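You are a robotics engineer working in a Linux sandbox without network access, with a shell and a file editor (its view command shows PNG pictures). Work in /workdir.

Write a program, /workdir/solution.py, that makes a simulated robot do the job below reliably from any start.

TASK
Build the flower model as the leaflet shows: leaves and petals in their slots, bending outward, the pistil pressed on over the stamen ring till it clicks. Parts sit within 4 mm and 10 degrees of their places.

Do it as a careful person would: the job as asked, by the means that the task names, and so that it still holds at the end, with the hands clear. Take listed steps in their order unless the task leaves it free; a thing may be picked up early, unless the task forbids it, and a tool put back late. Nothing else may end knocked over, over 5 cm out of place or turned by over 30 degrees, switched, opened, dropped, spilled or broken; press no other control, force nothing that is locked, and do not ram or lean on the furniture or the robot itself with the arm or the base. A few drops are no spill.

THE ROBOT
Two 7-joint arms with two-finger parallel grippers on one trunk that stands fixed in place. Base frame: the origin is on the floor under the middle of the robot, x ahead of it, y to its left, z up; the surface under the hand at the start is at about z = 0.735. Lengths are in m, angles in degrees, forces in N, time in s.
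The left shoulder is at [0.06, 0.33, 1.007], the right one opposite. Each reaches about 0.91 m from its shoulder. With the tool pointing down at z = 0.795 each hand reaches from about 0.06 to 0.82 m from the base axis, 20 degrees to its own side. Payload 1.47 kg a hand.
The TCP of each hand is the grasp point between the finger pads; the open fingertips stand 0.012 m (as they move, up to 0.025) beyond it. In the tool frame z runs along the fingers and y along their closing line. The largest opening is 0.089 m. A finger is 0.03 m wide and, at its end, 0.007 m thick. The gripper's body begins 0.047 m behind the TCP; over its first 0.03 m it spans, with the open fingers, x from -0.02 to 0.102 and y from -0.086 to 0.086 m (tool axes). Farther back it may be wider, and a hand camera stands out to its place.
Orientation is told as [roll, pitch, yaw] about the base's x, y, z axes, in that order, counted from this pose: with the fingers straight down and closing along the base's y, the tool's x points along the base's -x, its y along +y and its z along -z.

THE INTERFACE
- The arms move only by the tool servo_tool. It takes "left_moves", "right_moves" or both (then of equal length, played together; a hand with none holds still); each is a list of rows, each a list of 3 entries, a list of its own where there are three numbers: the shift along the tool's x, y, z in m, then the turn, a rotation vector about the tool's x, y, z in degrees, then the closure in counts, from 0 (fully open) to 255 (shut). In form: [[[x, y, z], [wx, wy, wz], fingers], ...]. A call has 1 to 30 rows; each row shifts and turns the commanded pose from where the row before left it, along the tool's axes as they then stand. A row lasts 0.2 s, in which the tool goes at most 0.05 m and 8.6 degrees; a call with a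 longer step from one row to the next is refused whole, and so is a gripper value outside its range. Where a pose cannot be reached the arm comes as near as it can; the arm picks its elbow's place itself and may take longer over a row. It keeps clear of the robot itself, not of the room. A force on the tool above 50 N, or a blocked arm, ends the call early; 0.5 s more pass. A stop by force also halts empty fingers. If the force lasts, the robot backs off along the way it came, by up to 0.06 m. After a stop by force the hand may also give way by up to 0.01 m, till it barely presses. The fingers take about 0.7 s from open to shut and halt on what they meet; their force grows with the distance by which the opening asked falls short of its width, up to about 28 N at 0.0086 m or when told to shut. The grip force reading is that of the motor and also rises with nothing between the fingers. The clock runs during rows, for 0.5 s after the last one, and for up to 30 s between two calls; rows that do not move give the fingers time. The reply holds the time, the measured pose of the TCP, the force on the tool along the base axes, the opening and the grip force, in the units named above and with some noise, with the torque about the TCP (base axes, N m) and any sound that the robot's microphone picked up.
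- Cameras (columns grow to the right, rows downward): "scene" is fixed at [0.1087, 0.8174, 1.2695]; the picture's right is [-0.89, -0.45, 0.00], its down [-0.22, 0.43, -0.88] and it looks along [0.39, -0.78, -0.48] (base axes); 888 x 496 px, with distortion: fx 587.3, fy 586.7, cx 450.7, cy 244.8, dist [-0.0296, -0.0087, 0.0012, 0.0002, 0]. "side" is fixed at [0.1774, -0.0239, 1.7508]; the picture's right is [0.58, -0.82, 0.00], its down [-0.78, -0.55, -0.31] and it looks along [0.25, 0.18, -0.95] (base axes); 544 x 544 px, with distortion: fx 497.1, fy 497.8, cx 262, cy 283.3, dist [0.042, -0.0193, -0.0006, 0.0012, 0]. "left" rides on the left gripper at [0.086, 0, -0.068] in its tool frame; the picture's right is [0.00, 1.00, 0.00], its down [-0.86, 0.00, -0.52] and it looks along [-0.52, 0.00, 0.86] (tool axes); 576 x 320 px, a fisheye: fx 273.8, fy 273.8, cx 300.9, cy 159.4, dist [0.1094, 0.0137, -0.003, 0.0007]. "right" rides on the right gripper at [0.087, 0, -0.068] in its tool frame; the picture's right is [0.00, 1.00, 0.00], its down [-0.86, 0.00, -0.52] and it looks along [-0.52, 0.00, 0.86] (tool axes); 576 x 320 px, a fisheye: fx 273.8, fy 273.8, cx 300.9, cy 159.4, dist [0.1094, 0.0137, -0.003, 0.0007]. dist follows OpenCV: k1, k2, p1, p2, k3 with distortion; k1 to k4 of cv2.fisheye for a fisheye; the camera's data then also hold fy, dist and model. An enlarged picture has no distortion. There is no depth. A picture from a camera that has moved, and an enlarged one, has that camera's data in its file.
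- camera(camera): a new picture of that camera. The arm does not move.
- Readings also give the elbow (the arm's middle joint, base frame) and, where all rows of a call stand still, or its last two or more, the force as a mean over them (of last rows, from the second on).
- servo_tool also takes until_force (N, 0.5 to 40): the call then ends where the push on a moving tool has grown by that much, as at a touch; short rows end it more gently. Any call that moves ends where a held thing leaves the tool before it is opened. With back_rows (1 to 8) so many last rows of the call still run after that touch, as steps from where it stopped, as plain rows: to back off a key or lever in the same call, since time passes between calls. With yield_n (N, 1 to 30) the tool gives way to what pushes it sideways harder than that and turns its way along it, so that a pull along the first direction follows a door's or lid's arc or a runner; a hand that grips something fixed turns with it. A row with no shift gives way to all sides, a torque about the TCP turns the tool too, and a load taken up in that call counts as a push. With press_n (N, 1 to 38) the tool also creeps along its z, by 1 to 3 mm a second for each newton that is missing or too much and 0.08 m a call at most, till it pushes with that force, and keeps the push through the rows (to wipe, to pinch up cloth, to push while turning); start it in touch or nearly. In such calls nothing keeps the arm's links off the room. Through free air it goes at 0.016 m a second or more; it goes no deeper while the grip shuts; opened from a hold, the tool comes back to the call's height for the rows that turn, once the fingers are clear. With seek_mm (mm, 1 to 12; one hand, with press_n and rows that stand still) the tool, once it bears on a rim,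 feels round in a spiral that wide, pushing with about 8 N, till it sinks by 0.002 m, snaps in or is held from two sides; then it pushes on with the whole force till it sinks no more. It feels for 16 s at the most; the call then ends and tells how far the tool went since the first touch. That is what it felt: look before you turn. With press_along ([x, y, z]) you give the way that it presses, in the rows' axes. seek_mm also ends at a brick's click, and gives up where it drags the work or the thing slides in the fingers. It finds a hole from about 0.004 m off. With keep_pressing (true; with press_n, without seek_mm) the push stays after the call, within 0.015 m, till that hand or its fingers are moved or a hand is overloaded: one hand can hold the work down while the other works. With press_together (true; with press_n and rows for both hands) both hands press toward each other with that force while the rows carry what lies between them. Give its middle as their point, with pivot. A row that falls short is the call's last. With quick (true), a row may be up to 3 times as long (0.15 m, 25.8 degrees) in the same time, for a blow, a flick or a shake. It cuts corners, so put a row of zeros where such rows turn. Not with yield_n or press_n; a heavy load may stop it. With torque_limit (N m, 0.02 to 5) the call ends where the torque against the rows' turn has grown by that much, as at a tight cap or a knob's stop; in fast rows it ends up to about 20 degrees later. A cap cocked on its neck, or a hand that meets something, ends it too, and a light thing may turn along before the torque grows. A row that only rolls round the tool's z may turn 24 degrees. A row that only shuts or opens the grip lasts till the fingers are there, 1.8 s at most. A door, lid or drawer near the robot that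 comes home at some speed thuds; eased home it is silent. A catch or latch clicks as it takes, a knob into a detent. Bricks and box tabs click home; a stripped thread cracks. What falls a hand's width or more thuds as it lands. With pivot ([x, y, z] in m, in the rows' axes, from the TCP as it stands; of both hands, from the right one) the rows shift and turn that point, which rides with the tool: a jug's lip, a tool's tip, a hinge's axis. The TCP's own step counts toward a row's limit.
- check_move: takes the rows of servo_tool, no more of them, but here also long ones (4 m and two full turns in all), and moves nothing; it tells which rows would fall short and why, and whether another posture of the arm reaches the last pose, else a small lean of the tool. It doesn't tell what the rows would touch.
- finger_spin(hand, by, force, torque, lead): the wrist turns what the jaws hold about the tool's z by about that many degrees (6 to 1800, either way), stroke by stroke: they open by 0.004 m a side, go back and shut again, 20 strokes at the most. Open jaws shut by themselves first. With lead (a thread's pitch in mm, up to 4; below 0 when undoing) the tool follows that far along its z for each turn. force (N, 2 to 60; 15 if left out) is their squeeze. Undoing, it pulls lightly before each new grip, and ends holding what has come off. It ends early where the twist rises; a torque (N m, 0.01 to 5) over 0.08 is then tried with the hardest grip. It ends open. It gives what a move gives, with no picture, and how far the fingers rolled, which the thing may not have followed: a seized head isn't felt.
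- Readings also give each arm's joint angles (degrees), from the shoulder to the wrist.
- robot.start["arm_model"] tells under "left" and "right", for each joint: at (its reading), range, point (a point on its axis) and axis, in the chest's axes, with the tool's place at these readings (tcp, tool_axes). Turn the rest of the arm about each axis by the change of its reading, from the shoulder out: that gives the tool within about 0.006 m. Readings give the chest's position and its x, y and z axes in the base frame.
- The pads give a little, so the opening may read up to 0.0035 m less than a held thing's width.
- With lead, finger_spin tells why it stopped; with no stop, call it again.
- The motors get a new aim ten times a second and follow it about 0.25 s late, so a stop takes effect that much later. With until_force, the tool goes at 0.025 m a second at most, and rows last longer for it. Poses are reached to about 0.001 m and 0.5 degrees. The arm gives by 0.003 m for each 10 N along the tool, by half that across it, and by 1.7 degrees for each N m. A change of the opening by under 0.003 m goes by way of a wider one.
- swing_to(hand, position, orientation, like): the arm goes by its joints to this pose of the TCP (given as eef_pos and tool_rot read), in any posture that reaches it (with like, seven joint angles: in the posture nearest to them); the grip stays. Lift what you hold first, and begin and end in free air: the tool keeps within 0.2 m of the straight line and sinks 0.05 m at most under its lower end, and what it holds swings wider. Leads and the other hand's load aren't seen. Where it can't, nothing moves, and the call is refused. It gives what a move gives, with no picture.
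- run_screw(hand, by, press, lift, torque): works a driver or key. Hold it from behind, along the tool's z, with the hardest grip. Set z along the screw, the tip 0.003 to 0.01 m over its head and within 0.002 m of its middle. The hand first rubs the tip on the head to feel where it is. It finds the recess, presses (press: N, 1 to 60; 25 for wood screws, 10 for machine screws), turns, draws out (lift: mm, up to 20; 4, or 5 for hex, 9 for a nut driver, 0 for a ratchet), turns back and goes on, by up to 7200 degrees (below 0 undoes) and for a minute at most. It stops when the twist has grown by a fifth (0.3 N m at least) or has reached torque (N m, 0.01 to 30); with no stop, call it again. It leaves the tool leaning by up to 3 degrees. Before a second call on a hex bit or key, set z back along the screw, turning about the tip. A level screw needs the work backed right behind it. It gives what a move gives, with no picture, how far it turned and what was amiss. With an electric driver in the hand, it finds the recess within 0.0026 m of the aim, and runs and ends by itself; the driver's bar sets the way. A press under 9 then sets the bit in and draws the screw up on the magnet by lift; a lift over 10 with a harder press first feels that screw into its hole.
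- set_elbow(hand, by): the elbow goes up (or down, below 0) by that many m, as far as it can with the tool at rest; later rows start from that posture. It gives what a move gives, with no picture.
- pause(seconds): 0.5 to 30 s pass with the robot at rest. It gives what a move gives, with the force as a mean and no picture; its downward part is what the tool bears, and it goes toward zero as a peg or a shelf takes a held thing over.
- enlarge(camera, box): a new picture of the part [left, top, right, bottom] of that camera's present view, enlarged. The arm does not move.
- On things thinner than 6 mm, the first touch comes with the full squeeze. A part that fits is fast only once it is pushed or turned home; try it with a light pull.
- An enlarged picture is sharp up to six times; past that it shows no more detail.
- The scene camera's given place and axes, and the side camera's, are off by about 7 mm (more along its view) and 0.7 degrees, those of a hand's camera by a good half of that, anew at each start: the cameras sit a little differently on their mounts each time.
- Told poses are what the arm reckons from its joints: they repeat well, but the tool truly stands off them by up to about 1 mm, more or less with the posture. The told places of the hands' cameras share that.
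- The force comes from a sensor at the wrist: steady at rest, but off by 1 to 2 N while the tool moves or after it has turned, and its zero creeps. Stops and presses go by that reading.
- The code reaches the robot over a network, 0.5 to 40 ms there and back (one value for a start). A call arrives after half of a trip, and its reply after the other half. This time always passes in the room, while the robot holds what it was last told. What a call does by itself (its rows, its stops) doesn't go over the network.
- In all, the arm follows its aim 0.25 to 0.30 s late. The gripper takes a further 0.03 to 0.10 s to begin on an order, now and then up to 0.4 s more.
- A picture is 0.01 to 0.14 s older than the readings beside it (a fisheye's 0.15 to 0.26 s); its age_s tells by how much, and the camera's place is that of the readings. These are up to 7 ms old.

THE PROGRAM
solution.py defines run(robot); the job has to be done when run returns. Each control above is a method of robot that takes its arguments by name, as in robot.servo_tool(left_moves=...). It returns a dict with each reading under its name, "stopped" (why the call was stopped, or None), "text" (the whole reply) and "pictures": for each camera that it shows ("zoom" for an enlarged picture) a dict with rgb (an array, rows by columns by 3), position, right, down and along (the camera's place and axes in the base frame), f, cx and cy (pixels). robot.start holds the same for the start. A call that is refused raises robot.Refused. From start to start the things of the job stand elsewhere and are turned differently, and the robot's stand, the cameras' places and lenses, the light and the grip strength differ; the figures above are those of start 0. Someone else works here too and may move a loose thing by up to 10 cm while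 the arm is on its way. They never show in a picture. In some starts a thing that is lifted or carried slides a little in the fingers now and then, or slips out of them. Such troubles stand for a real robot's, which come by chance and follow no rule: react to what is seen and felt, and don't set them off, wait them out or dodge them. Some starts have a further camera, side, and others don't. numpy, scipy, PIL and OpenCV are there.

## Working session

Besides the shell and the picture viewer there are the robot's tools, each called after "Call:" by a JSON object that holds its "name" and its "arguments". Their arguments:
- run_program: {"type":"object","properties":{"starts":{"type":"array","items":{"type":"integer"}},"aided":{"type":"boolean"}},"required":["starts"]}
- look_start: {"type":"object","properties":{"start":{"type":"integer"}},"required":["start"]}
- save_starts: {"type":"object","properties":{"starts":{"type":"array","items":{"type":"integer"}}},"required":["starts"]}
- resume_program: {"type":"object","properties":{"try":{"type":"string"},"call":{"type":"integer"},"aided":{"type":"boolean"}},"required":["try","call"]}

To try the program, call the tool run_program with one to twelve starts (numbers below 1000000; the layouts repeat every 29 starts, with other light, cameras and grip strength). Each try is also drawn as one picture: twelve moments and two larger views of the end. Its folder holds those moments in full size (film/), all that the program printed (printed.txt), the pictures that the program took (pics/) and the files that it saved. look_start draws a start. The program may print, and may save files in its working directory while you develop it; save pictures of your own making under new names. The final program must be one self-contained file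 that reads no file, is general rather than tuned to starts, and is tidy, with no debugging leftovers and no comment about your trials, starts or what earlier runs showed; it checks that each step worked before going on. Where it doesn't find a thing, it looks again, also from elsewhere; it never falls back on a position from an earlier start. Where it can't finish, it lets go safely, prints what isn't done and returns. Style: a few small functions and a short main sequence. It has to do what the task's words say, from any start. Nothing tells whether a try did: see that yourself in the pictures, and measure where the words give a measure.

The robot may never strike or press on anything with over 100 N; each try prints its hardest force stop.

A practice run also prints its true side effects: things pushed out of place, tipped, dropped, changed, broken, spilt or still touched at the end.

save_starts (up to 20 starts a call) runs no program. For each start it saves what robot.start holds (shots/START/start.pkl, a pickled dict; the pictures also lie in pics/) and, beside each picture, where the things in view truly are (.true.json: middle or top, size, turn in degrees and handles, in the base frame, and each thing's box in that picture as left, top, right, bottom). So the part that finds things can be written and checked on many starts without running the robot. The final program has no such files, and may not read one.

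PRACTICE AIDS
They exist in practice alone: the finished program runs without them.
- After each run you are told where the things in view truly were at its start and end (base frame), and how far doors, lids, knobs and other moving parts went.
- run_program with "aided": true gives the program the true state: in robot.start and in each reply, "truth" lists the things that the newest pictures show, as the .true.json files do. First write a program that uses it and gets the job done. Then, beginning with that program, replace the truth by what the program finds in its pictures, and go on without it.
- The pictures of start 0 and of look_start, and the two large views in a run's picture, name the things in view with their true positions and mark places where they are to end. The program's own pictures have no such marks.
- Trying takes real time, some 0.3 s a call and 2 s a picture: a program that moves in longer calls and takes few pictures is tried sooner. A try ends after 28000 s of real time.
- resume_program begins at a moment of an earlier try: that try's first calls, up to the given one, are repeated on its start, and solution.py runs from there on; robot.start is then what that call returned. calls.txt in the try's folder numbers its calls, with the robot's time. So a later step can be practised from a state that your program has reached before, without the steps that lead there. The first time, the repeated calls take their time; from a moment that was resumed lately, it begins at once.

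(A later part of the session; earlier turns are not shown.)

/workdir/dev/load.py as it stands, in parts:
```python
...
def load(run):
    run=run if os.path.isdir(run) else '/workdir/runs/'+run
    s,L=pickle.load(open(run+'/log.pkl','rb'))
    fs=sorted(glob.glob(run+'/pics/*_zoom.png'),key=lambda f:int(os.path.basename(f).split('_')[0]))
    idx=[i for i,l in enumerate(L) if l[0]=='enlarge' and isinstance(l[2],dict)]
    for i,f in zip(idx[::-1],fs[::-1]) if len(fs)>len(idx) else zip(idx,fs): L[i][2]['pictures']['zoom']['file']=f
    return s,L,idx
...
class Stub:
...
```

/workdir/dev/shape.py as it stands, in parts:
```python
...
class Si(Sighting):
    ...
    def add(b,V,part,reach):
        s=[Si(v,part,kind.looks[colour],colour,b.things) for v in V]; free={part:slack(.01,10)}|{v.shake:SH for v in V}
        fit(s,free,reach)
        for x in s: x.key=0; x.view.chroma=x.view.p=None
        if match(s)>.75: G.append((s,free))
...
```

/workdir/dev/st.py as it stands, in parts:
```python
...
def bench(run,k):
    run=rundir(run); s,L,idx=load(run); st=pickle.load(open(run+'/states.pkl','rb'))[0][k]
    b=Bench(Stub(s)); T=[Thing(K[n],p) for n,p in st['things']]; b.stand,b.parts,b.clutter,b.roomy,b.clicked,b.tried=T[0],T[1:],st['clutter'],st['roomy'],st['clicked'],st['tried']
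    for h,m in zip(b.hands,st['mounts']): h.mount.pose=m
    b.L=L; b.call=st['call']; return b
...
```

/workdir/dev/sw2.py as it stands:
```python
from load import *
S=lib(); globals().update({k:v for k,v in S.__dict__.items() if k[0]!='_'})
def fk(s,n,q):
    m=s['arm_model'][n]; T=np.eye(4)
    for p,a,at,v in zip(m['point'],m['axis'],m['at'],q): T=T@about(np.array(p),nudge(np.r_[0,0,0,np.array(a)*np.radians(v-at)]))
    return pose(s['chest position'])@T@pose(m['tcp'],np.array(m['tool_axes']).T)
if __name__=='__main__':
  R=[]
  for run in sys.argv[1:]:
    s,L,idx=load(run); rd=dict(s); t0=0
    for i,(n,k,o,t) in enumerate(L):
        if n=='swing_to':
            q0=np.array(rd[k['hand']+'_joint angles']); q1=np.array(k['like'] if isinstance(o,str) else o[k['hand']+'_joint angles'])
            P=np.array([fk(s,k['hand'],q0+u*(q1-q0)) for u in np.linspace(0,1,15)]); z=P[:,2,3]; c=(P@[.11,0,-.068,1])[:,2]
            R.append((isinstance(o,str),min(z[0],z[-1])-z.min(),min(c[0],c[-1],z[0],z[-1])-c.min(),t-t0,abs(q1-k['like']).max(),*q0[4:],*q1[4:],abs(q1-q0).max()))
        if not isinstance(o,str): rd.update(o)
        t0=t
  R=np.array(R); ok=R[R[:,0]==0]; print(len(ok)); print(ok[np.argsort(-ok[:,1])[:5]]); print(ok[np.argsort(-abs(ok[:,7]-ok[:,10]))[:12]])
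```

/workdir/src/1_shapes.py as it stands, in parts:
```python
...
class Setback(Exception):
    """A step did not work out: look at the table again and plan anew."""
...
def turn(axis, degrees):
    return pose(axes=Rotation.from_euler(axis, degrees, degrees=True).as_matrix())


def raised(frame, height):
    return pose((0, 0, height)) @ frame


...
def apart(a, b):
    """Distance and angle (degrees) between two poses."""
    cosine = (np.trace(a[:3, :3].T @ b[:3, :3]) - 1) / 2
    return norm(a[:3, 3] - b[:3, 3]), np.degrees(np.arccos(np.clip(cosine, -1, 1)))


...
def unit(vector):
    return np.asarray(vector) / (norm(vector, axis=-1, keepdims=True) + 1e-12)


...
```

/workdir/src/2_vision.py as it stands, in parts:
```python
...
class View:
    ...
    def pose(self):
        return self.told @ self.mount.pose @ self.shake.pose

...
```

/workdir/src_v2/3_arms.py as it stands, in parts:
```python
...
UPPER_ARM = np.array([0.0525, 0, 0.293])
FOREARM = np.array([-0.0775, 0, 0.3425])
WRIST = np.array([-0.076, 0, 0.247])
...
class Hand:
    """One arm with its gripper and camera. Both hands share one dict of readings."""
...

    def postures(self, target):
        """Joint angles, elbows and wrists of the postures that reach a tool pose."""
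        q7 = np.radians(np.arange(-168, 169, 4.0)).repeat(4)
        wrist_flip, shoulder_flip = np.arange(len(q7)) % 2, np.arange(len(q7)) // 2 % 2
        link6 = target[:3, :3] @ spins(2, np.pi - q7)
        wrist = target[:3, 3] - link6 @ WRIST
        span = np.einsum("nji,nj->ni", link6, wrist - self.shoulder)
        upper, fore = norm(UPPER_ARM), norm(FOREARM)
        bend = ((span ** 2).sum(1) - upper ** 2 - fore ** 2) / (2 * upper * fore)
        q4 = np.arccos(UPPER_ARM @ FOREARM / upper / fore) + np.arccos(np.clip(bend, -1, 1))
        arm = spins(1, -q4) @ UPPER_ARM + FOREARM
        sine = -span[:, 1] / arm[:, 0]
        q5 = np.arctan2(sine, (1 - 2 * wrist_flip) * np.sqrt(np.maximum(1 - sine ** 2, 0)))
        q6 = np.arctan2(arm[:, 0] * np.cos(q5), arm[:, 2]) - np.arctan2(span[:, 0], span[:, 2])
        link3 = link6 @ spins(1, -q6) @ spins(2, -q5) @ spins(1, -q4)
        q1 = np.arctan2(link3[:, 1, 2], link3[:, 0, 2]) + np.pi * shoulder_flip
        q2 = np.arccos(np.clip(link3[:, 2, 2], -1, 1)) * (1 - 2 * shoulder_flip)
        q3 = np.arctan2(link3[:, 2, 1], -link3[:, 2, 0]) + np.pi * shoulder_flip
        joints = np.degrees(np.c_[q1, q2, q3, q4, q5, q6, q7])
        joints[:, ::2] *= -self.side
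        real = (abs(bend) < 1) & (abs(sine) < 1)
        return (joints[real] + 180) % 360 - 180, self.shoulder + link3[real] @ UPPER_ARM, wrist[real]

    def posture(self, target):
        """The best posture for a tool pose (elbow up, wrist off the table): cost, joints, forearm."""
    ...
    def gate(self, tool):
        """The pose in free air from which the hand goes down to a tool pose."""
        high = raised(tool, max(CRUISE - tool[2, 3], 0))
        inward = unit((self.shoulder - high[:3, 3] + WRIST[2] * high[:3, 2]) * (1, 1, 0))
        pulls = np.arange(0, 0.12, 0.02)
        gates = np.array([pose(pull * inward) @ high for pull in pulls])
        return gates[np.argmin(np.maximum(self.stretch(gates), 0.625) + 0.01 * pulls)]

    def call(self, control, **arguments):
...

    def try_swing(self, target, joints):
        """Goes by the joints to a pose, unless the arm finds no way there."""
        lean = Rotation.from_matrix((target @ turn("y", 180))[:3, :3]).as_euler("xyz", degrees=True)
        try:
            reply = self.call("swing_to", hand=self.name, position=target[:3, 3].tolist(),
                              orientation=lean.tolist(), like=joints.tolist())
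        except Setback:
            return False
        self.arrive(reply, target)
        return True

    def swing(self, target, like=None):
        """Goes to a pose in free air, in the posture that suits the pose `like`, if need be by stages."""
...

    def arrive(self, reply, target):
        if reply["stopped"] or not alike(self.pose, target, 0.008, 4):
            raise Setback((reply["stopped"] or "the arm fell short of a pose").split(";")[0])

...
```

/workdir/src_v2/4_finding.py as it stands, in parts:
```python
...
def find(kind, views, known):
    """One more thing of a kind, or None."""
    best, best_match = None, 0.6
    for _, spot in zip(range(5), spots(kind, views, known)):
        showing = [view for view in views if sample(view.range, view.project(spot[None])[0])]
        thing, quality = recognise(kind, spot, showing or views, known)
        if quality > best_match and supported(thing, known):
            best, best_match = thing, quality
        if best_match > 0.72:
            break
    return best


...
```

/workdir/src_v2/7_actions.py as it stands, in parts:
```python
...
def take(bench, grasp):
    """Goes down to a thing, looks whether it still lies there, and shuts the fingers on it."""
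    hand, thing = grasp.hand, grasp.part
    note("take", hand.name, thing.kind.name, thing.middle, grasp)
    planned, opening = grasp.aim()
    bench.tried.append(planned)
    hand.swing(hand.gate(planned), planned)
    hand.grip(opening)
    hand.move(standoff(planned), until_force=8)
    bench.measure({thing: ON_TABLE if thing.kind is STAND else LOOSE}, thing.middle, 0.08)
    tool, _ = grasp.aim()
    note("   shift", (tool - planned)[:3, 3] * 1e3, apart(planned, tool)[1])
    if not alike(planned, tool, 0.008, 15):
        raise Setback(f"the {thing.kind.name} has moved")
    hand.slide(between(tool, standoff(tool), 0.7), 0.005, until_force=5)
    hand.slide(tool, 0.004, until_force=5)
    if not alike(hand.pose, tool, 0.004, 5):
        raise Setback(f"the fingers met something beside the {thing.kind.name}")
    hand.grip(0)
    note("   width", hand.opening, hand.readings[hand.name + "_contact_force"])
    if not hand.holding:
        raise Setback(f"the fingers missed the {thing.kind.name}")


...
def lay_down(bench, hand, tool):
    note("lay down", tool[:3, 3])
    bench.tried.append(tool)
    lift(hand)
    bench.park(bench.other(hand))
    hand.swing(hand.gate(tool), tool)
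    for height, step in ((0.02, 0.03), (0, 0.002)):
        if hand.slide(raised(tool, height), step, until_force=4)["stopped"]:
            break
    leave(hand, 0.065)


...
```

```bash
cd /workdir/dev && cat > sw4.py <<'E'
from sw2 import *
R=[]
for run in sorted(glob.glob('../runs/012_*')):
    s,L,idx=load(run); rd=dict(s); H={n:Hand(Stub(s),n,rd) for n in('left','right')}; t0=0
    for i,(n,k,o,t) in enumerate(L):
        if n=='swing_to':
            h=H[k['hand']]; T=pose(k['position'])@turn('xyz',k['orientation'])@turn('y',180)
            q0=np.array(rd[h.name+'_joint angles']); J=h.postures(T)[0]
            ok=(J>h.limits[:,0]).all(1)&(J<h.limits[:,1]).all(1); J=J[ok]
            qn=J[norm(J-k['like'],axis=1).argmin()] if len(J) else None
            q1=qn if isinstance(o,str) else np.array(o[h.name+'_joint angles'])
            oth='right' if h.name=='left' else 'left'
            R.append(dict(run=run[-3:],i=i,hand=h.name,ref=isinstance(o,str),q0=q0,q1=q1,qn=qn,like=np.array(k['like']),T0=h.pose,T=T,dt=t-t0,qo=np.array(rd[oth+'_joint angles']),To=H[oth].pose,nJ=len(J),text=o if isinstance(o,str) else o['text']))
        if not isinstance(o,str): rd.update(o)
        t0=t
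    s.pop('pictures'); R.append(dict(start=s,run=run[-3:]))
pickle.dump(R,open('sw012.pkl','wb'))
E
export OMP_NUM_THREADS=1; python sw4.py; cat > sw5.py <<'E'
from sw2 import *
A=pickle.load(open('sw012.pkl','rb')); ST={d['run']:d['start'] for d in A if 'start' in d}; R=[d for d in A if 'start' not in d]
for d in R:
    if d['q1'] is None: d['sink']=d['dev']=-1; continue
    P=np.array([fk(ST[d['run']],d['hand'],d['q0']+u*(d['q1']-d['q0'])) for u in np.linspace(0,1,13)])[:,:3,3]
    d['sink']=min(P[0,2],P[-1,2])-P[:,2].min(); u=unit(P[-1]-P[0]); tt=np.clip((P-P[0])@u,0,norm(P[-1]-P[0])); d['dev']=norm(P-P[0]-tt[:,None]*u,axis=1).max()
pickle.dump((ST,R),open('sw012b.pkl','wb'))
ok=[d for d in R if not d['ref']]; bad=[d for d in R if d['ref']]
print(len(ok),len(bad)); print('ok sink',np.percentile([d['sink'] for d in ok],[50,90,97,99,100]),'dev',np.percentile([d['dev'] for d in ok],[50,90,99,100]))
print('q1 vs nearest',np.percentile([abs(d['q1']-d['qn']).max() for d in ok if d['qn'] is not None],[50,80,90,97,100]))
print('bad sink',np.round(sorted(d['sink'] for d in bad),2)[::5])
seen=set()
for d in bad:
    key=(d['run'],tuple(d['like']))
    if d['sink']<.045 and d['dev']<.18 and key not in seen: seen.add(key); print(d['run'],d['i'],d['hand'][0],np.int32(d['q0']),None if d['q1'] is None else np.int32(d['q1']),d['T'][:3,3],d['T'][:3,2],'x',d['T'][:3,0],'%.2f %.2f'%(d['sink'],d['dev']),d['nJ'])
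print(ok[5]['text'][-300:])
E
python sw5.py
```

```text
1609 186
ok sink [0.   0.01 0.06 0.09 0.15] dev [0.02 0.05 0.14 0.37]
q1 vs nearest [  1.02   7.63  21.93  49.14 126.46]
bad sink [0.   0.   0.   0.   0.   0.   0.   0.   0.   0.   0.   0.   0.   0.   0.   0.   0.   0.   0.   0.   0.   0.   0.   0.   0.   0.   0.   0.   0.   0.   0.01 0.03 0.03 0.05 0.07 0.12 0.14 0.19]
261 57 l [ -42  -10   -5  132   60   88 -124] [ 13  40   0  55  42 101 116] [0.59 0.03 1.04] [-0.42 -0.58 -0.7 ] x [-0.3   0.82 -0.49] 0.00 0.08 50
261 236 r [ 63 -21  -4 133 -45  78 -70] [ 58   4 -46 127 -93 -50  24] [0.45 0.   1.04] [ 0.29  0.82 -0.49] x [-0.42  0.57  0.7 ] 0.00 0.07 164
261 245 r [  4 -17   2 108  -3  59  67] [  75  -31  -47  106  -38   70 -148] [ 0.55 -0.28  1.2 ] [ 0.5   0.   -0.87] x [-0.87  0.   -0.5 ] 0.00 0.04 92
261 915 l [  5 -17   1 108  -3  59   8] [  20    9   -1  109 -110  -29   92] [ 0.54 -0.02  1.04] [ 0.5  -0.65 -0.57] x [ 0.35 -0.46  0.82] 0.00 0.15 166
261 922 l [  4 -18   2 108  -3  59 127] [   5  -17    1  108   -3   59 -112] [0.55 0.28 1.2 ] [ 0.5   0.   -0.87] x [-0.43 -0.87 -0.25] 0.00 0.00 104
261 923 l [  4 -18   2 108  -3  59 127] [  75  -31  -47  106  -38   70 -148] [0.55 0.28 1.2 ] [ 0.5   0.   -0.87] x [-0.87  0.   -0.5 ] 0.00 0.04 92
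263 147 l [ -38   12   43  107   34  112 -136] [  8  27   5  75  38  95 112] [0.55 0.05 1.04] [-0.42 -0.57 -0.7 ] x [-0.3   0.82 -0.49] 0.00 0.02 67
263 161 l [  2  33  20  66  26 100 124] [ -37   -3   28  123   48  107 -136] [0.37 0.18 1.04] [-0.46 -0.78 -0.42] x [-0.21 -0.36  0.91] 0.00 0.03 115
263 162 l [  2  33  20  66  26 100 124] [   5  -17    1  108   -3   59 -112] [0.55 0.28 1.2 ] [ 0.5   0.   -0.87] x [-0.43 -0.87 -0.25] 0.00 0.03 104
263 163 l [  2  33  20  66  26 100 124] [  5 -17   1 108  -3  59 -52] [0.55 0.28 1.2 ] [ 0.5   0.   -0.87] x [ 0.43 -0.87  0.25] 0.00 0.03 104
263 164 l [  2  33  20  66  26 100 124] [  75  -31  -47  106  -38   70 -148] [0.55 0.28 1.2 ] [ 0.5   0.   -0.87] x [-0.87  0.   -0.5 ] 0.00 0.06 92
263 165 l [  2  33  20  66  26 100 124] [  5 -17   1 108  -3  59   8] [0.55 0.28 1.2 ] [ 0.5  -0.   -0.87] x [ 0.87 -0.    0.5 ] 0.00 0.03 98
263 447 r [ -20   30   56   80   -2  119 -145] [ 15  20   0  94  62  79 104] [0.55 0.01 1.04] [-0.25  0.83 -0.49] x [-0.45 -0.55 -0.7 ] 0.03 0.06 64
264 69 l [  3  20  11  93  56  81 109] [ -22   15   34   97   28  110 -136] [0.4  0.14 1.04] [-0.71 -0.4  -0.57] x [-0.5  -0.28  0.82] 0.00 0.01 70
264 70 l [  3  20  11  93  56  81 109] [   5  -17    1  108   -3   59 -112] [0.55 0.28 1.2 ] [ 0.5   0.   -0.87] x [-0.43 -0.87 -0.25] 0.00 0.03 104
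264 71 l [  3  20  11  93  56  81 109] [  5 -17   1 108  -3  59 -52] [0.55 0.28 1.2 ] [ 0.5   0.   -0.87] x [ 0.43 -0.87  0.25] 0.00 0.03 104
264 72 l [  3  20  11  93  56  81 109] [  75  -31  -47  105  -38   70 -148] [0.55 0.28 1.2 ] [ 0.5   0.   -0.87] x [-0.87  0.   -0.5 ] 0.00 0.05 92
264 73 l [  3  20  11  93  56  81 109] [  5 -17   1 108  -3  59   8] [0.55 0.28 1.2 ] [ 0.5  -0.   -0.87] x [ 0.87 -0.    0.5 ] 0.00 0.03 98
264 107 l [ -45   25   60  101   26  108 -128] [ 10  30   9  71  38  93 116] [0.54 0.   1.04] [-0.42 -0.57 -0.7 ] x [-0.29  0.82 -0.49] 0.01 0.02 63
264 150 l [  -1    0    4  105   14  106 -155] [  3  18   9 100  67  79  96] [0.54 0.01 1.04] [-0.22 -0.91 -0.36] x [-0.47  0.42 -0.78] 0.01 0.02 89
264 194 r [ -1  41  15  60  30  56 -68] [ 85 -11 -24 121 -41  95 128] [ 0.37 -0.13  1.04] [ 0.35 -0.62 -0.71] x [ 0.35 -0.62  0.71] 0.04 0.12 106
264 228 r [ 61 -13  -1 124 -38  90 -57] [  72  -10  -57  137 -100  -39   24] [ 0.4  -0.02  1.04] [ 0.3   0.82 -0.49] x [-0.42  0.57  0.7 ] 0.00 0.12 153
264 237 r [  4 -17   2 108  -3  59  67] [  75  -31  -47  105  -38   70 -148] [ 0.55 -0.28  1.2 ] [ 0.5   0.   -0.87] x [-0.87  0.   -0.5 ] 0.00 0.04 92
265 241 l [ -27  -18   -1  139   56   95 -128] [ 12  21  -1  84  41  95 108] [0.52 0.07 1.04] [-0.42 -0.58 -0.7 ] x [-0.3   0.82 -0.49] 0.00 0.03 70
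265 276 l [ -2  22  19  82  29  94 115] [ -23   38   15   71   60   63 -100] [0.79 0.32 1.04] [ 0.45 -0.79 -0.42] x [ 0.21 -0.37  0.91] 0.00 0.04 57
265 277 l [ -2  22  19  82  29  94 115] [   5  -17    1  108   -3   59 -112] [0.55 0.28 1.2 ] [ 0.5   0.   -0.87] x [-0.43 -0.87 -0.25] 0.00 0.03 104
265 278 l [ -2  22  19  82  29  94 115] [  5 -17   1 108  -3  59 -52] [0.55 0.28 1.2 ] [ 0.5   0.   -0.87] x [ 0.43 -0.87  0.25] 0.00 0.03 104
265 319 l [ 61  29   4  81 -43 125  -8] [ -25   -1   28  107   19  104 -148] [0.4  0.23 1.04] [-0.5  -0.28 -0.82] x [-0.71 -0.4   0.57] 0.03 0.03 106
265 353 l [ -62   14   71  102   13  109 -141] [-13  14  22 103  54  82 100] [0.52 0.07 1.04] [-0.26 -0.83 -0.49] x [-0.44  0.56 -0.7 ] 0.01 0.02 105
265 396 l [  26   34   -3   59   -8   75 -133] [ 27  31   5  63  10  76 120] [ 0.59 -0.05  1.04] [-0.   -0.26 -0.97] x [ 0.01  0.97 -0.26] 0.00 0.01 47
265 397 l [  26   34   -3   59   -8   75 -133] [  5 -17   1 108  -3  59 128] [0.55 0.28 1.2 ] [ 0.5  -0.   -0.87] x [-0.43  0.87 -0.25] 0.00 0.03 104
265 398 l [  26   34   -3   59   -8   75 -133] [  5 -17   1 108  -3  59  68] [0.55 0.28 1.2 ] [ 0.5   0.   -0.87] x [0.43 0.87 0.25] 0.00 0.03 104
265 399 l [  26   34   -3   59   -8   75 -133] [  5 -17   1 108  -3  59   8] [0.55 0.28 1.2 ] [ 0.5  -0.   -0.87] x [ 0.87 -0.    0.5 ] 0.00 0.03 98
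266 89 r [ -19   18   30   87   19  108 -136] [ 22  21 -13  92  63  88 100] [ 0.55 -0.02  1.04] [-0.3   0.82 -0.49] x [-0.42 -0.58 -0.7 ] 0.01 0.02 70
266 367 l [  78   19  -83  101 -132  -59  -62] [   5  -17    1  108   -3   59 -112] [0.55 0.28 1.2 ] [ 0.5   0.   -0.87] x [-0.43 -0.87 -0.25] 0.00 0.17 104
266 368 l [  78   19  -83  101 -132  -59  -62] [  5 -17   1 108  -3  59 -52] [0.55 0.28 1.2 ] [ 0.5   0.   -0.87] x [ 0.43 -0.87  0.25] 0.00 0.17 104
266 369 l [  78   19  -83  101 -132  -59  -62] [  5 -17   1 108  -3  59   8] [0.55 0.28 1.2 ] [ 0.5  -0.   -0.87] x [ 0.87 -0.    0.5 ] 0.00 0.17 98
266 371 l [  78   19  -83  101 -132  -59  -62] [  5 -17   1 108  -3  59  68] [0.55 0.28 1.2 ] [ 0.5   0.   -0.87] x [0.43 0.87 0.25] 0.00 0.17 104
266 372 l [  78   19  -83  101 -132  -59  -62] [  5 -17   1 108  -3  59 128] [0.55 0.28 1.2 ] [ 0.5  -0.   -0.87] x [-0.43  0.87 -0.25] 0.00 0.17 104
266 509 r [ 38  37 -11  54  -2  83  59] [  23    2   -3  118 -106  -27  -92] [0.5  0.02 1.04] [ 0.49  0.66 -0.57] x [-0.34 -0.46 -0.82] 0.00 0.15 168
266 510 r [ 38  37 -11  54  -2  83  59] [  76  -31  -47  105  -38   70 -148] [ 0.55 -0.28  1.2 ] [ 0.5   0.   -0.87] x [-0.87  0.   -0.5 ] 0.00 0.10 92
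266 727 l [ -45   27   34   88   28  119 -133] [ -9  15  16  97  32 116  40] [0.4  0.16 1.04] [-0.75 -0.43 -0.5 ] x [ 0.43  0.25 -0.87] 0.00 0.01 79
267 89 l [  39   12  -57  107 -118  -58   87] [ 87 -41 -48 162 -25  -5 132] [ 0.34 -0.01  1.04] [ 0.3  -0.82 -0.49] x [ 0.42  0.58 -0.7 ] 0.00 0.14 178
267 90 l [  39   12  -57  107 -118  -58   87] [  5 -17   1 108  -3  59 128] [0.55 0.28 1.2 ] [ 0.5  -0.   -0.87] x [-0.43  0.87 -0.25] 0.00 0.17 104
267 91 l [  39   12  -57  107 -118  -58   87] [  5 -17   1 108  -3  59  68] [0.55 0.28 1.2 ] [ 0.5   0.   -0.87] x [0.43 0.87 0.25] 0.00 0.17 104
267 92 l [  39   12  -57  107 -118  -58   87] [  5 -17   1 108  -3  59   8] [0.55 0.28 1.2 ] [ 0.5  -0.   -0.87] x [ 0.87 -0.    0.5 ] 0.00 0.17 98
267 93 l [  39   12  -57  107 -118  -58   87] [  5 -17   1 108  -3  59 -52] [0.55 0.28 1.2 ] [ 0.5   0.   -0.87] x [ 0.43 -0.87  0.25] 0.00 0.17 104
267 94 l [  39   12  -57  107 -118  -58   87] [   5  -17    1  108   -3   59 -112] [0.55 0.28 1.2 ] [ 0.5   0.   -0.87] x [-0.43 -0.87 -0.25] 0.00 0.17 104
267 95 l [  39   12  -57  107 -118  -58   87] [  75  -31  -47  106  -38   70 -148] [0.55 0.28 1.2 ] [ 0.5   0.   -0.87] x [-0.87  0.   -0.5 ] 0.00 0.16 92
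267 96 l [  39   12  -57  107 -118  -58   87] [ 38  20  -7  93 -39  32  60] [0.68 0.   1.04] [ 0.71  0.01 -0.71] x [0.71 0.01 0.71] 0.00 0.11 64
267 192 l [ 38   0 -23 137 -95 -58  13] [  38   20   -7   93  -39   32 -119] [0.68 0.   1.04] [ 0.71  0.01 -0.71] x [-0.71 -0.01 -0.71] 0.00 0.04 50
267 350 l [ -51   31   57   92   10  126 -139] [  5  17  19  91  38  84 116] [ 0.48 -0.01  1.04] [-0.42 -0.58 -0.7 ] x [-0.3   0.82 -0.49] 0.03 0.03 68
268 121 l [  27   23  -29   87   59   77 -102] [ -1  16  11  99  56  84 100] [0.52 0.05 1.04] [-0.3  -0.82 -0.49] x [-0.42  0.57 -0.7 ] 0.01 0.01 93
268 167 l [ -10   -7   -1  127   48  104 -134] [ 20  23  -9  81  44  96 108] [0.52 0.05 1.04] [-0.42 -0.57 -0.7 ] x [-0.29  0.82 -0.49] 0.00 0.03 73
268 181 l [  3  20   9  88  45  91 112] [ -64   11   42  108   32  115 -140] [0.39 0.33 1.04] [-0.46 -0.78 -0.42] x [-0.21 -0.36  0.91] 0.00 0.03 102
268 182 l [  3  20   9  88  45  91 112] [   5  -17    1  108   -3   59 -112] [0.55 0.28 1.2 ] [ 0.5   0.   -0.87] x [-0.43 -0.87 -0.25] 0.00 0.03 104
268 183 l [  3  20   9  88  45  91 112] [  5 -17   1 108  -3  59 -52] [0.55 0.28 1.2 ] [ 0.5   0.   -0.87] x [ 0.43 -0.87  0.25] 0.00 0.03 104
268 184 l [  3  20   9  88  45  91 112] [  75  -31  -47  106  -38   70 -148] [0.55 0.28 1.2 ] [ 0.5   0.   -0.87] x [-0.87  0.   -0.5 ] 0.00 0.04 92
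268 218 l [ -77   24   65  104   21  114 -133] [ 20  23  -9  81  44  96 108] [0.52 0.05 1.04] [-0.42 -0.57 -0.7 ] x [-0.29  0.82 -0.49] 0.03 0.04 73
268 232 l [  6  21   7  84  39  92 119] [ -62   33   37   80   20  125 -136] [0.43 0.45 1.04] [-0.46 -0.78 -0.42] x [-0.21 -0.36  0.91] 0.02 0.05 81
268 269 l [ -73   43   59   78   10  125 -127] [ 20  23  -9  81  44  96 108] [0.52 0.05 1.04] [-0.42 -0.57 -0.7 ] x [-0.29  0.82 -0.49] 0.04 0.06 73
268 283 l [  6  22   7  83  39  93 119] [ -71  -10   36  128   53  107 -136] [0.4  0.31 1.04] [-0.01 -0.91 -0.42] x [-0.   -0.42  0.91] 0.00 0.04 117
268 414 l [ -76   28   57   90   10  118 -136] [ -6  20  21  91  43  85 108] [0.52 0.04 1.04] [-0.37 -0.71 -0.61] x [-0.36  0.71 -0.61] 0.01 0.04 74
268 428 l [ -3  16  13  99  55  85 105] [ -34    5   15  107   33  110 -140] [0.41 0.31 1.04] [-0.42 -0.71 -0.57] x [-0.29 -0.49  0.82] 0.00 0.02 83
269 171 l [   7  -17    0  108   -4   59 -111] [  5 -17   1 108  -3  59 128] [0.55 0.28 1.2 ] [ 0.5  -0.   -0.87] x [-0.43  0.87 -0.25] 0.00 0.00 104
269 285 l [ 9 24 41 84 18 80 82] [-74  64 124 141 134 -20 144] [0.36 0.05 1.04] [ 0.23 -0.9  -0.36] x [-0.46 -0.43  0.78] 0.00 0.11 163
270 146 l [ -68   35   71   97    8  122 -133] [  5  37   4  60  37 102 112] [0.59 0.09 1.04] [-0.42 -0.58 -0.7 ] x [-0.3   0.82 -0.49] 0.03 0.04 54
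271 57 l [ -11   -6   -1  131   83   60 -119] [ 12  31   7  70  39  93 116] [ 0.55 -0.    1.04] [-0.43 -0.57 -0.7 ] x [-0.29  0.82 -0.49] 0.00 0.04 63
271 101 l [  7  39  15  62  13  49 139] [ 32 -18  14 126 -29  82 -68] [0.38 0.16 1.04] [ 0.29  0.49 -0.82] x [-0.42 -0.71 -0.57] 0.00 0.08 113
271 102 l [  7  39  15  62  13  49 139] [  5 -17   1 108  -3  59 -52] [0.55 0.28 1.2 ] [ 0.5   0.   -0.87] x [ 0.43 -0.87  0.25] 0.00 0.03 104
271 103 l [  7  39  15  62  13  49 139] [  5 -17   1 108  -3  59   8] [0.55 0.28 1.2 ] [ 0.5  -0.   -0.87] x [ 0.87 -0.    0.5 ] 0.00 0.03 98
271 104 l [  7  39  15  62  13  49 139] [   5  -17    1  108   -3   59 -112] [0.55 0.28 1.2 ] [ 0.5   0.   -0.87] x [-0.43 -0.87 -0.25] 0.00 0.03 104
271 302 r [ -12   38  -18   52   31   96 -108] [-38  -4  66 117  55  54  88] [0.47 0.03 1.04] [ 0.    0.71 -0.71] x [-0.   -0.71 -0.71] 0.00 0.11 107
271 550 r [  15    1    6  105   -6   64 -145] [ 19   8  40 115 101 -40 -80] [0.5  0.   1.04] [ 0.79  0.2  -0.57] x [0.56 0.14 0.82] 0.00 0.14 153
271 559 r [  2 -17   4 108  -2  59  67] [  75  -31  -47  106  -38   70 -148] [ 0.55 -0.28  1.2 ] [ 0.5   0.   -0.87] x [-0.87  0.   -0.5 ] 0.00 0.04 92

right_torque: [0.27, -0.43, -0.2]
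right_gripper_width: 0.0889
right_gripper_force: 0.0
right_joint angles: [-23.2, -18.1, -5.1, 115.1, 28.9, 90.1, 75.8]
right_elbow: [0.0201, -0.3182, 1.302]
chest position: [-0.0, 0.0001, 1.007]
chest axes: [[1.0, 0.0002, 0.0], [-0.0002, 1.0, 0.0], [0.0, 0.0, 1.0]]
```

```bash
cd /workdir/dev && sed -i 's/nJ=len(J),/nJ=len(J),w=h.opening,gf=rd[h.name+"_gripper_force"],/' sw4.py && export OMP_NUM_THREADS=1 && python sw4.py && cat > sw6.py <<'E'
from sw2 import *
A=pickle.load(open('sw012.pkl','rb')); ST={d['run']:d['start'] for d in A if 'start' in d}; R=[d for d in A if 'start' not in d]
ang=lambda a,b:np.degrees(np.arccos(np.clip(a@b,-1,1)))
print('refused, not holding',[(d['run'],d['i']) for d in R if d['ref'] and d['gf']<5])
rows=[]
for d in R:
    if d['gf']<5: continue
    P=np.array([fk(ST[d['run']],d['hand'],d['q0']+u*(d['q1']-d['q0'])) for u in np.linspace(0,1,17)]); up=P[:,2,:3]; z=P[:,2,3]
    a,b=ang(up,up[0]),ang(up,up[-1])
    rows.append((d['ref'],a[-1],a.max()-a[-1],b.max()-a[-1],np.minimum(a,b).max(),(a+b).max()-a[-1],100*(min(z[0],z[-1])-z.min()),abs(d['q1']-d['qn']).max(),d['dt']))
rows=np.array(rows); np.set_printoptions(precision=0)
for r in(0,1):
    X=rows[rows[:,0]==r]; print(r,len(X)); print(np.percentile(X,[0,5,25,50,75,90,97,100],axis=0))
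E
python sw6.py
```

```text
refused, not holding []
0 328
[[  0.   0.   0.   0.   0.   0.   0.   0.   1.]
 [  0.   0.   0.   0.   1.   0.   0.   0.   2.]
 [  0.  27.   0.   0.  15.   2.   0.   2.   2.]
 [  0.  54.   0.   0.  32.   9.   0.   8.   3.]
 [  0.  75.   1.   1.  45.  25.   2.  22.   5.]
 [  0.  99.   9.   6.  58.  49.   6.  40.   5.]
 [  0. 103.  22.  15.  74.  59.   9.  70.   6.]
 [  0. 128.  33.  36.  81.  73.  15. 115.   7.]]
1 186
[[  1.   0.   0.   0.  16.   9.   0.   0.   0.]
 [  1.   1.   0.   0.  23.  16.   0.   0.   0.]
 [  1.  36.   1.   1.  39.  36.   0.   0.   0.]
 [  1.  53.  10.  10.  53.  56.   0.   0.   0.]
 [  1.  75.  22.  23.  71.  78.   0.   0.   0.]
 [  1.  98.  42.  32.  86.  95.   5.   0.   0.]
 [  1. 102.  54.  61.  89. 129.  14.   0.   0.]
 [  1. 126.  73.  78. 104. 178.  20.   0.   0.]]
```

```bash
cd /workdir && python - <<'E'
import re
p='src/3_arms.py'; s=open(p).read()
a=s.index('    def try_swing'); b=s.index('    def arrive')
s=s[:a]+'''    def swing(self, target, joints=None, splits=3):
        """Goes by the joints to a pose in free air; where the arm finds no way, in two legs."""
        joints = self.posture(target)[1] if joints is None else joints
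        if joints is None:
            raise Setback("a pose is out of reach")
        lean = Rotation.from_matrix((target @ turn("y", 180))[:3, :3]).as_euler("xyz", degrees=True)
        try:
            reply = self.call("swing_to", hand=self.name, position=target[:3, 3].tolist(),
                              orientation=lean.tolist(), like=joints.tolist())
        except Setback:
            if not splits:
                raise
            halfway = (joints + self.readings[self.name + "_joint angles"]) / 2
            self.swing(raised(self.gate(self.pose_at(halfway)), 0.03), halfway, splits - 1)
            self.swing(target, joints, splits - 1)
        else:
            self.arrive(reply, target)

    def swing_over(self, tool):
        self.swing(self.gate(tool), self.posture(tool)[1])

'''+s[b:]
s=s.replace('''    def postures(self, target):''','''    def pose_at(self, joints):
        angles = joints * np.resize((-self.side, 1), 7)
        upper, fore = turn("ZYZ", angles[:3]), turn("y", angles[3])
        return (pose(self.shoulder) @ upper @ pose(UPPER_ARM) @ fore @ pose(FOREARM)
                @ turn("ZY", angles[4:6]) @ pose(WRIST) @ turn("z", angles[6] - 180))

    def postures(self, target):''')
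open(p,'w').write(s)
p='src/7_actions.py'; s=open(p).read()
s=s.replace('hand.swing(hand.gate(planned), planned)','hand.swing_over(planned)').replace('hand.swing(hand.gate(tool), tool)','hand.swing_over(tool)')
open(p,'w').write(s)
p='src/4_finding.py'; s=open(p).read()
s=s.replace('best, best_match = None, 0.6','best, best_match = None, 0.79').replace('if best_match > 0.72:','if best_match > 0.85:')
open(p,'w').write(s)
E
grep -n "swing" src/*.py | grep -v "^src/3"; cd dev; export OMP_NUM_THREADS=1; cat > t3.py <<'E'
from st import *
b=bench('012_start261',0)
for h in b.hands: print(apart(h.pose,h.pose_at(np.array(h.readings[h.name+'_joint angles']))))
E
python t3.py; cat sm.py; python sm.py '012_start26[57]'
```

```text
src/1_shapes.py:205:    """How far the fingertips stand beyond the TCP: their linkage swings on an arc."""
src/6_bench.py:70:            hand.swing(hand.viewpoint(eye, target, (1, 0, 0)))
src/6_bench.py:80:            hand.swing(aside)
src/7_actions.py:17:    hand.swing_over(planned)
src/7_actions.py:53:    hand.swing_over(tool)
src/7_actions.py:65:    hand.swing_over(tool)
src/7_actions.py:92:    hand.swing_over(tool)
src/7_actions.py:93:    bench.other(hand).swing(plan_watch(bench, grasp, tool))
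(np.float64(0.0008334092698803166), np.float64(0.12463450608778827))
(np.float64(0.0006651148601851766), np.float64(0.08493144357064553))
import sys,re,glob
for run in sys.argv[1:]:
  for d in sorted(glob.glob('/workdir/runs/'+run)):
    out=[];cur=''
    for l in open(d+'/notes.txt'):
        m=re.match(r'\[(\d+) ([\d.]+)\] +(.*)',l)
        if not m: continue
        i,t,s=m.groups()
        if s.startswith('take'):
            w=s.split(); 
            try: g=re.search(r'w=(\S+) way=(\(.*\)) tilt=(\d+).*skew=(\S+) direct=(\w)',s).groups()
            except: g=('?',)*5
            out.append(f"\n {i} {w[1][0].upper()} {w[2][:5]} w{g[0][2:]} {g[1].replace(' ','')} t{g[2]}"+('' if g[3]=='None' else ' sk'+g[3])+(' D' if g[4]=='T' else ''))
        elif s.startswith('seat'): out.append('s'+s.split()[1])
        elif s.startswith('left to go'): out.append(re.search(r', (\S+)\]',s).group(1))
        elif s.startswith('lay down'): out.append('lay')
        elif s.startswith('drag'): out.append('\n '+i+' DRAG')
        elif s.startswith('REFUSED'): out.append('R')
        elif s.startswith('SETBACK'): out.append('!'+s[8:].replace('the ','')[-22:])
        elif 'thud' in s: out.append('THUD')
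    print(d[-12:],' '.join(out).replace(' R R',' RR').replace('R R','RR'))
012_start265 
 17 L pisti w019 (5,0,0,10) t5 lay 
 49 L stame w044 (-5,0,0,10) t3 lay 
 81 R stand w008 (5,180,0,10) t5 
 111 R leaf w007 (-45,180,-7,5) t52 D RRRRRRR lay RRRRRRR !finds no way to a pose 
 155 R leaf w007 (-65,0,7,5) t31 D s0 lay !not where it should be 
 199 L leaf w007 (115,0,0,10) t14 lay 
 231 L leaf w007 (35,0,0,5) t66 D R s0 16.1 6.8 21.6 lay RRR !not where it should be 
 302 L leaf w007 (65,0,-7,5) t37 D s1 lay R ! sits badly in fingers 
 343 L leaf w007 (55,0,-7,5) t42 D R s0 1.0 
 386 L leaf w007 (115,0,0,5) t14 lay RRRRRRR !finds no way to a pose 
 426 L leaf w014 (175,180,7,10) t61 lay R THUD 
 460 L leaf w037 (-45,0,0,10) t22 lay 
 492 L leaf w037 (-55,180,0,10) t12 lay RR 
 527 L leaf w037 (-55,0,0,10) t12 lay 
 559 L leaf w037 (-55,180,0,10) t11 lay 
 591 R leaf w037 (-65,0,0,10) t2 lay 
 623 R leaf w037 (-65,180,0,10) t2 lay 
 655 R leaf w037 (-85,0,0,10) t19 lay 
 687 L leaf w037 (-65,180,0,10) t2 lay 
 719 L leaf w037 (-65,0,0,10) t2 lay 
 751 L leaf w037 (-65,180,0,10) t1 lay 
 783 R leaf w037 (-75,0,0,10) t9 lay 
 815 R leaf w037 (-5,180,0,5) t61 D s1 14.8 -0.849 
 864 L stame w044 (-5,180,0,10) t1 D s2 0.278 
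 905 L pisti w019 (-5,0,0,10) t5 D s3 -0.202 
 947 R petal w051 (-35,0,-7,10) t32 D s5 1.1 
 988 R petal w051 (-45,0,7,5) t19 D s4 0.707 
 1029 R petal w051 (-5,180,7,5) t56 D s6 11.4 11.2 lay !not where it should be 
 1085 R petal w051 (-35,180,-7,5) t30 D s6 11.4 9.5 9.7 12.0 8.3 11.0 lay !petal does not go in 
 1177 L petal w051 (-45,0,7,5) t22 D s6 11.9 12.3 12.2 12.3 12.5 12.0 lay !petal does not go in 
 1266 L petal w051 (-5,180,7,5) t60 D s6 1.4 
 1307 R petal w051 (-55,0,0,5) t11 sk20 lay 
 1339 R petal w051 (-45,0,7,5) t20 D s8 0.818 
 1380 R petal w051 (-125,0,7,10) t61 sk20 lay R
012_start267 
 17 R pisti w019 (5,0,0,10) t5 lay 
 49 L stand w008 (-5,0,0,10) t5 
 79 L leaf w007 (-55,180,0,5) t42 D RRRRRRR lay RRRRRRR !finds no way to a pose 
 123 L leaf w007 (-55,0,0,5) t41 D s0 11.2 10.8 10.6 10.7 11.0 10.5 lay RRRRRRR !finds no way to a pose 
 219 L leaf w007 (95,0,0,10) t4 lay 
 251 L leaf w007 (65,0,-7,5) t33 D s1 13.5 12.8 12.4 13.2 13.2 13.2 lay !leaf does not go in 
 340 L leaf w007 (35,0,7,5) t64 D R s1 13.1 1.2 
 391 L leaf w014 (95,180,7,10) t19 lay 
 423 R leaf w014 (175,180,7,10) t60 sk-20 lay !: held thing left tool 
 450 R leaf w014 (175,180,7,10) t61 lay THUD !: held thing left tool 
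 478 L leaf w014 (115,0,-7,10) t1 sk40 !fingers missed leaf 
 504 L leaf w014 (105,180,7,10) t1 lay 
 536 L leaf w014 (175,180,7,5) t62 lay THUD 
 568 L leaf w007 (-35,180,0,5) t68 D s0 11.7 lay !not where it should be 
 620 L leaf w007 (-65,180,-7,5) t34 D s0 11.8 11.4 12.0 10.8 11.8 -0.343 
 702 L stame w044 (5,180,0,10) t3 D s2 -0.347 
 743 R pisti w019 (-5,180,0,10) t6 D s3 -0.208 
 784 L petal w051 (-25,180,7,10) t40 D s4 0.93 
 825 R petal w051 (-35,0,0,10) t34 D s6 0.4 
 866 R petal w051 (-45,0,7,5) t19 D s5 0.474 
 907 L petal w051 (-45,0,7,5) t20 D s8 1.2 
 948 R petal w014 (-65,0,-7,5) t3 sk0 !something beside petal 
 973 R petal w014 (-65,180,7,5) t3 sk-20 lay 
 1005 R petal w014 (-65,0,0,5) t1 lay 
 1037 R petal w014 (-65,180,0,5) t2 lay 
 1069 L petal w051 (-75,180,0,10) t9 lay !: held thing left tool 
 1096 L petal w051 (-85,0,0,10) t19 lay 
 1128 L petal w051 (-75,180,0,10) t11 lay 
 1160 L petal w051 (-75,0,0,10) t11 lay RRRR 
 1197 L petal w051 (-105,0,7,10) t42 lay 
 1229 L petal w051 (-55,0,0,10) t11 lay 
 1261 L petal w051 (-65,180,0,10) t3 lay 
 1293 L petal w051 (-65,0,0,10) t1 lay 
 1325 L petal w051 (-65,180,0,10) t1 lay
```

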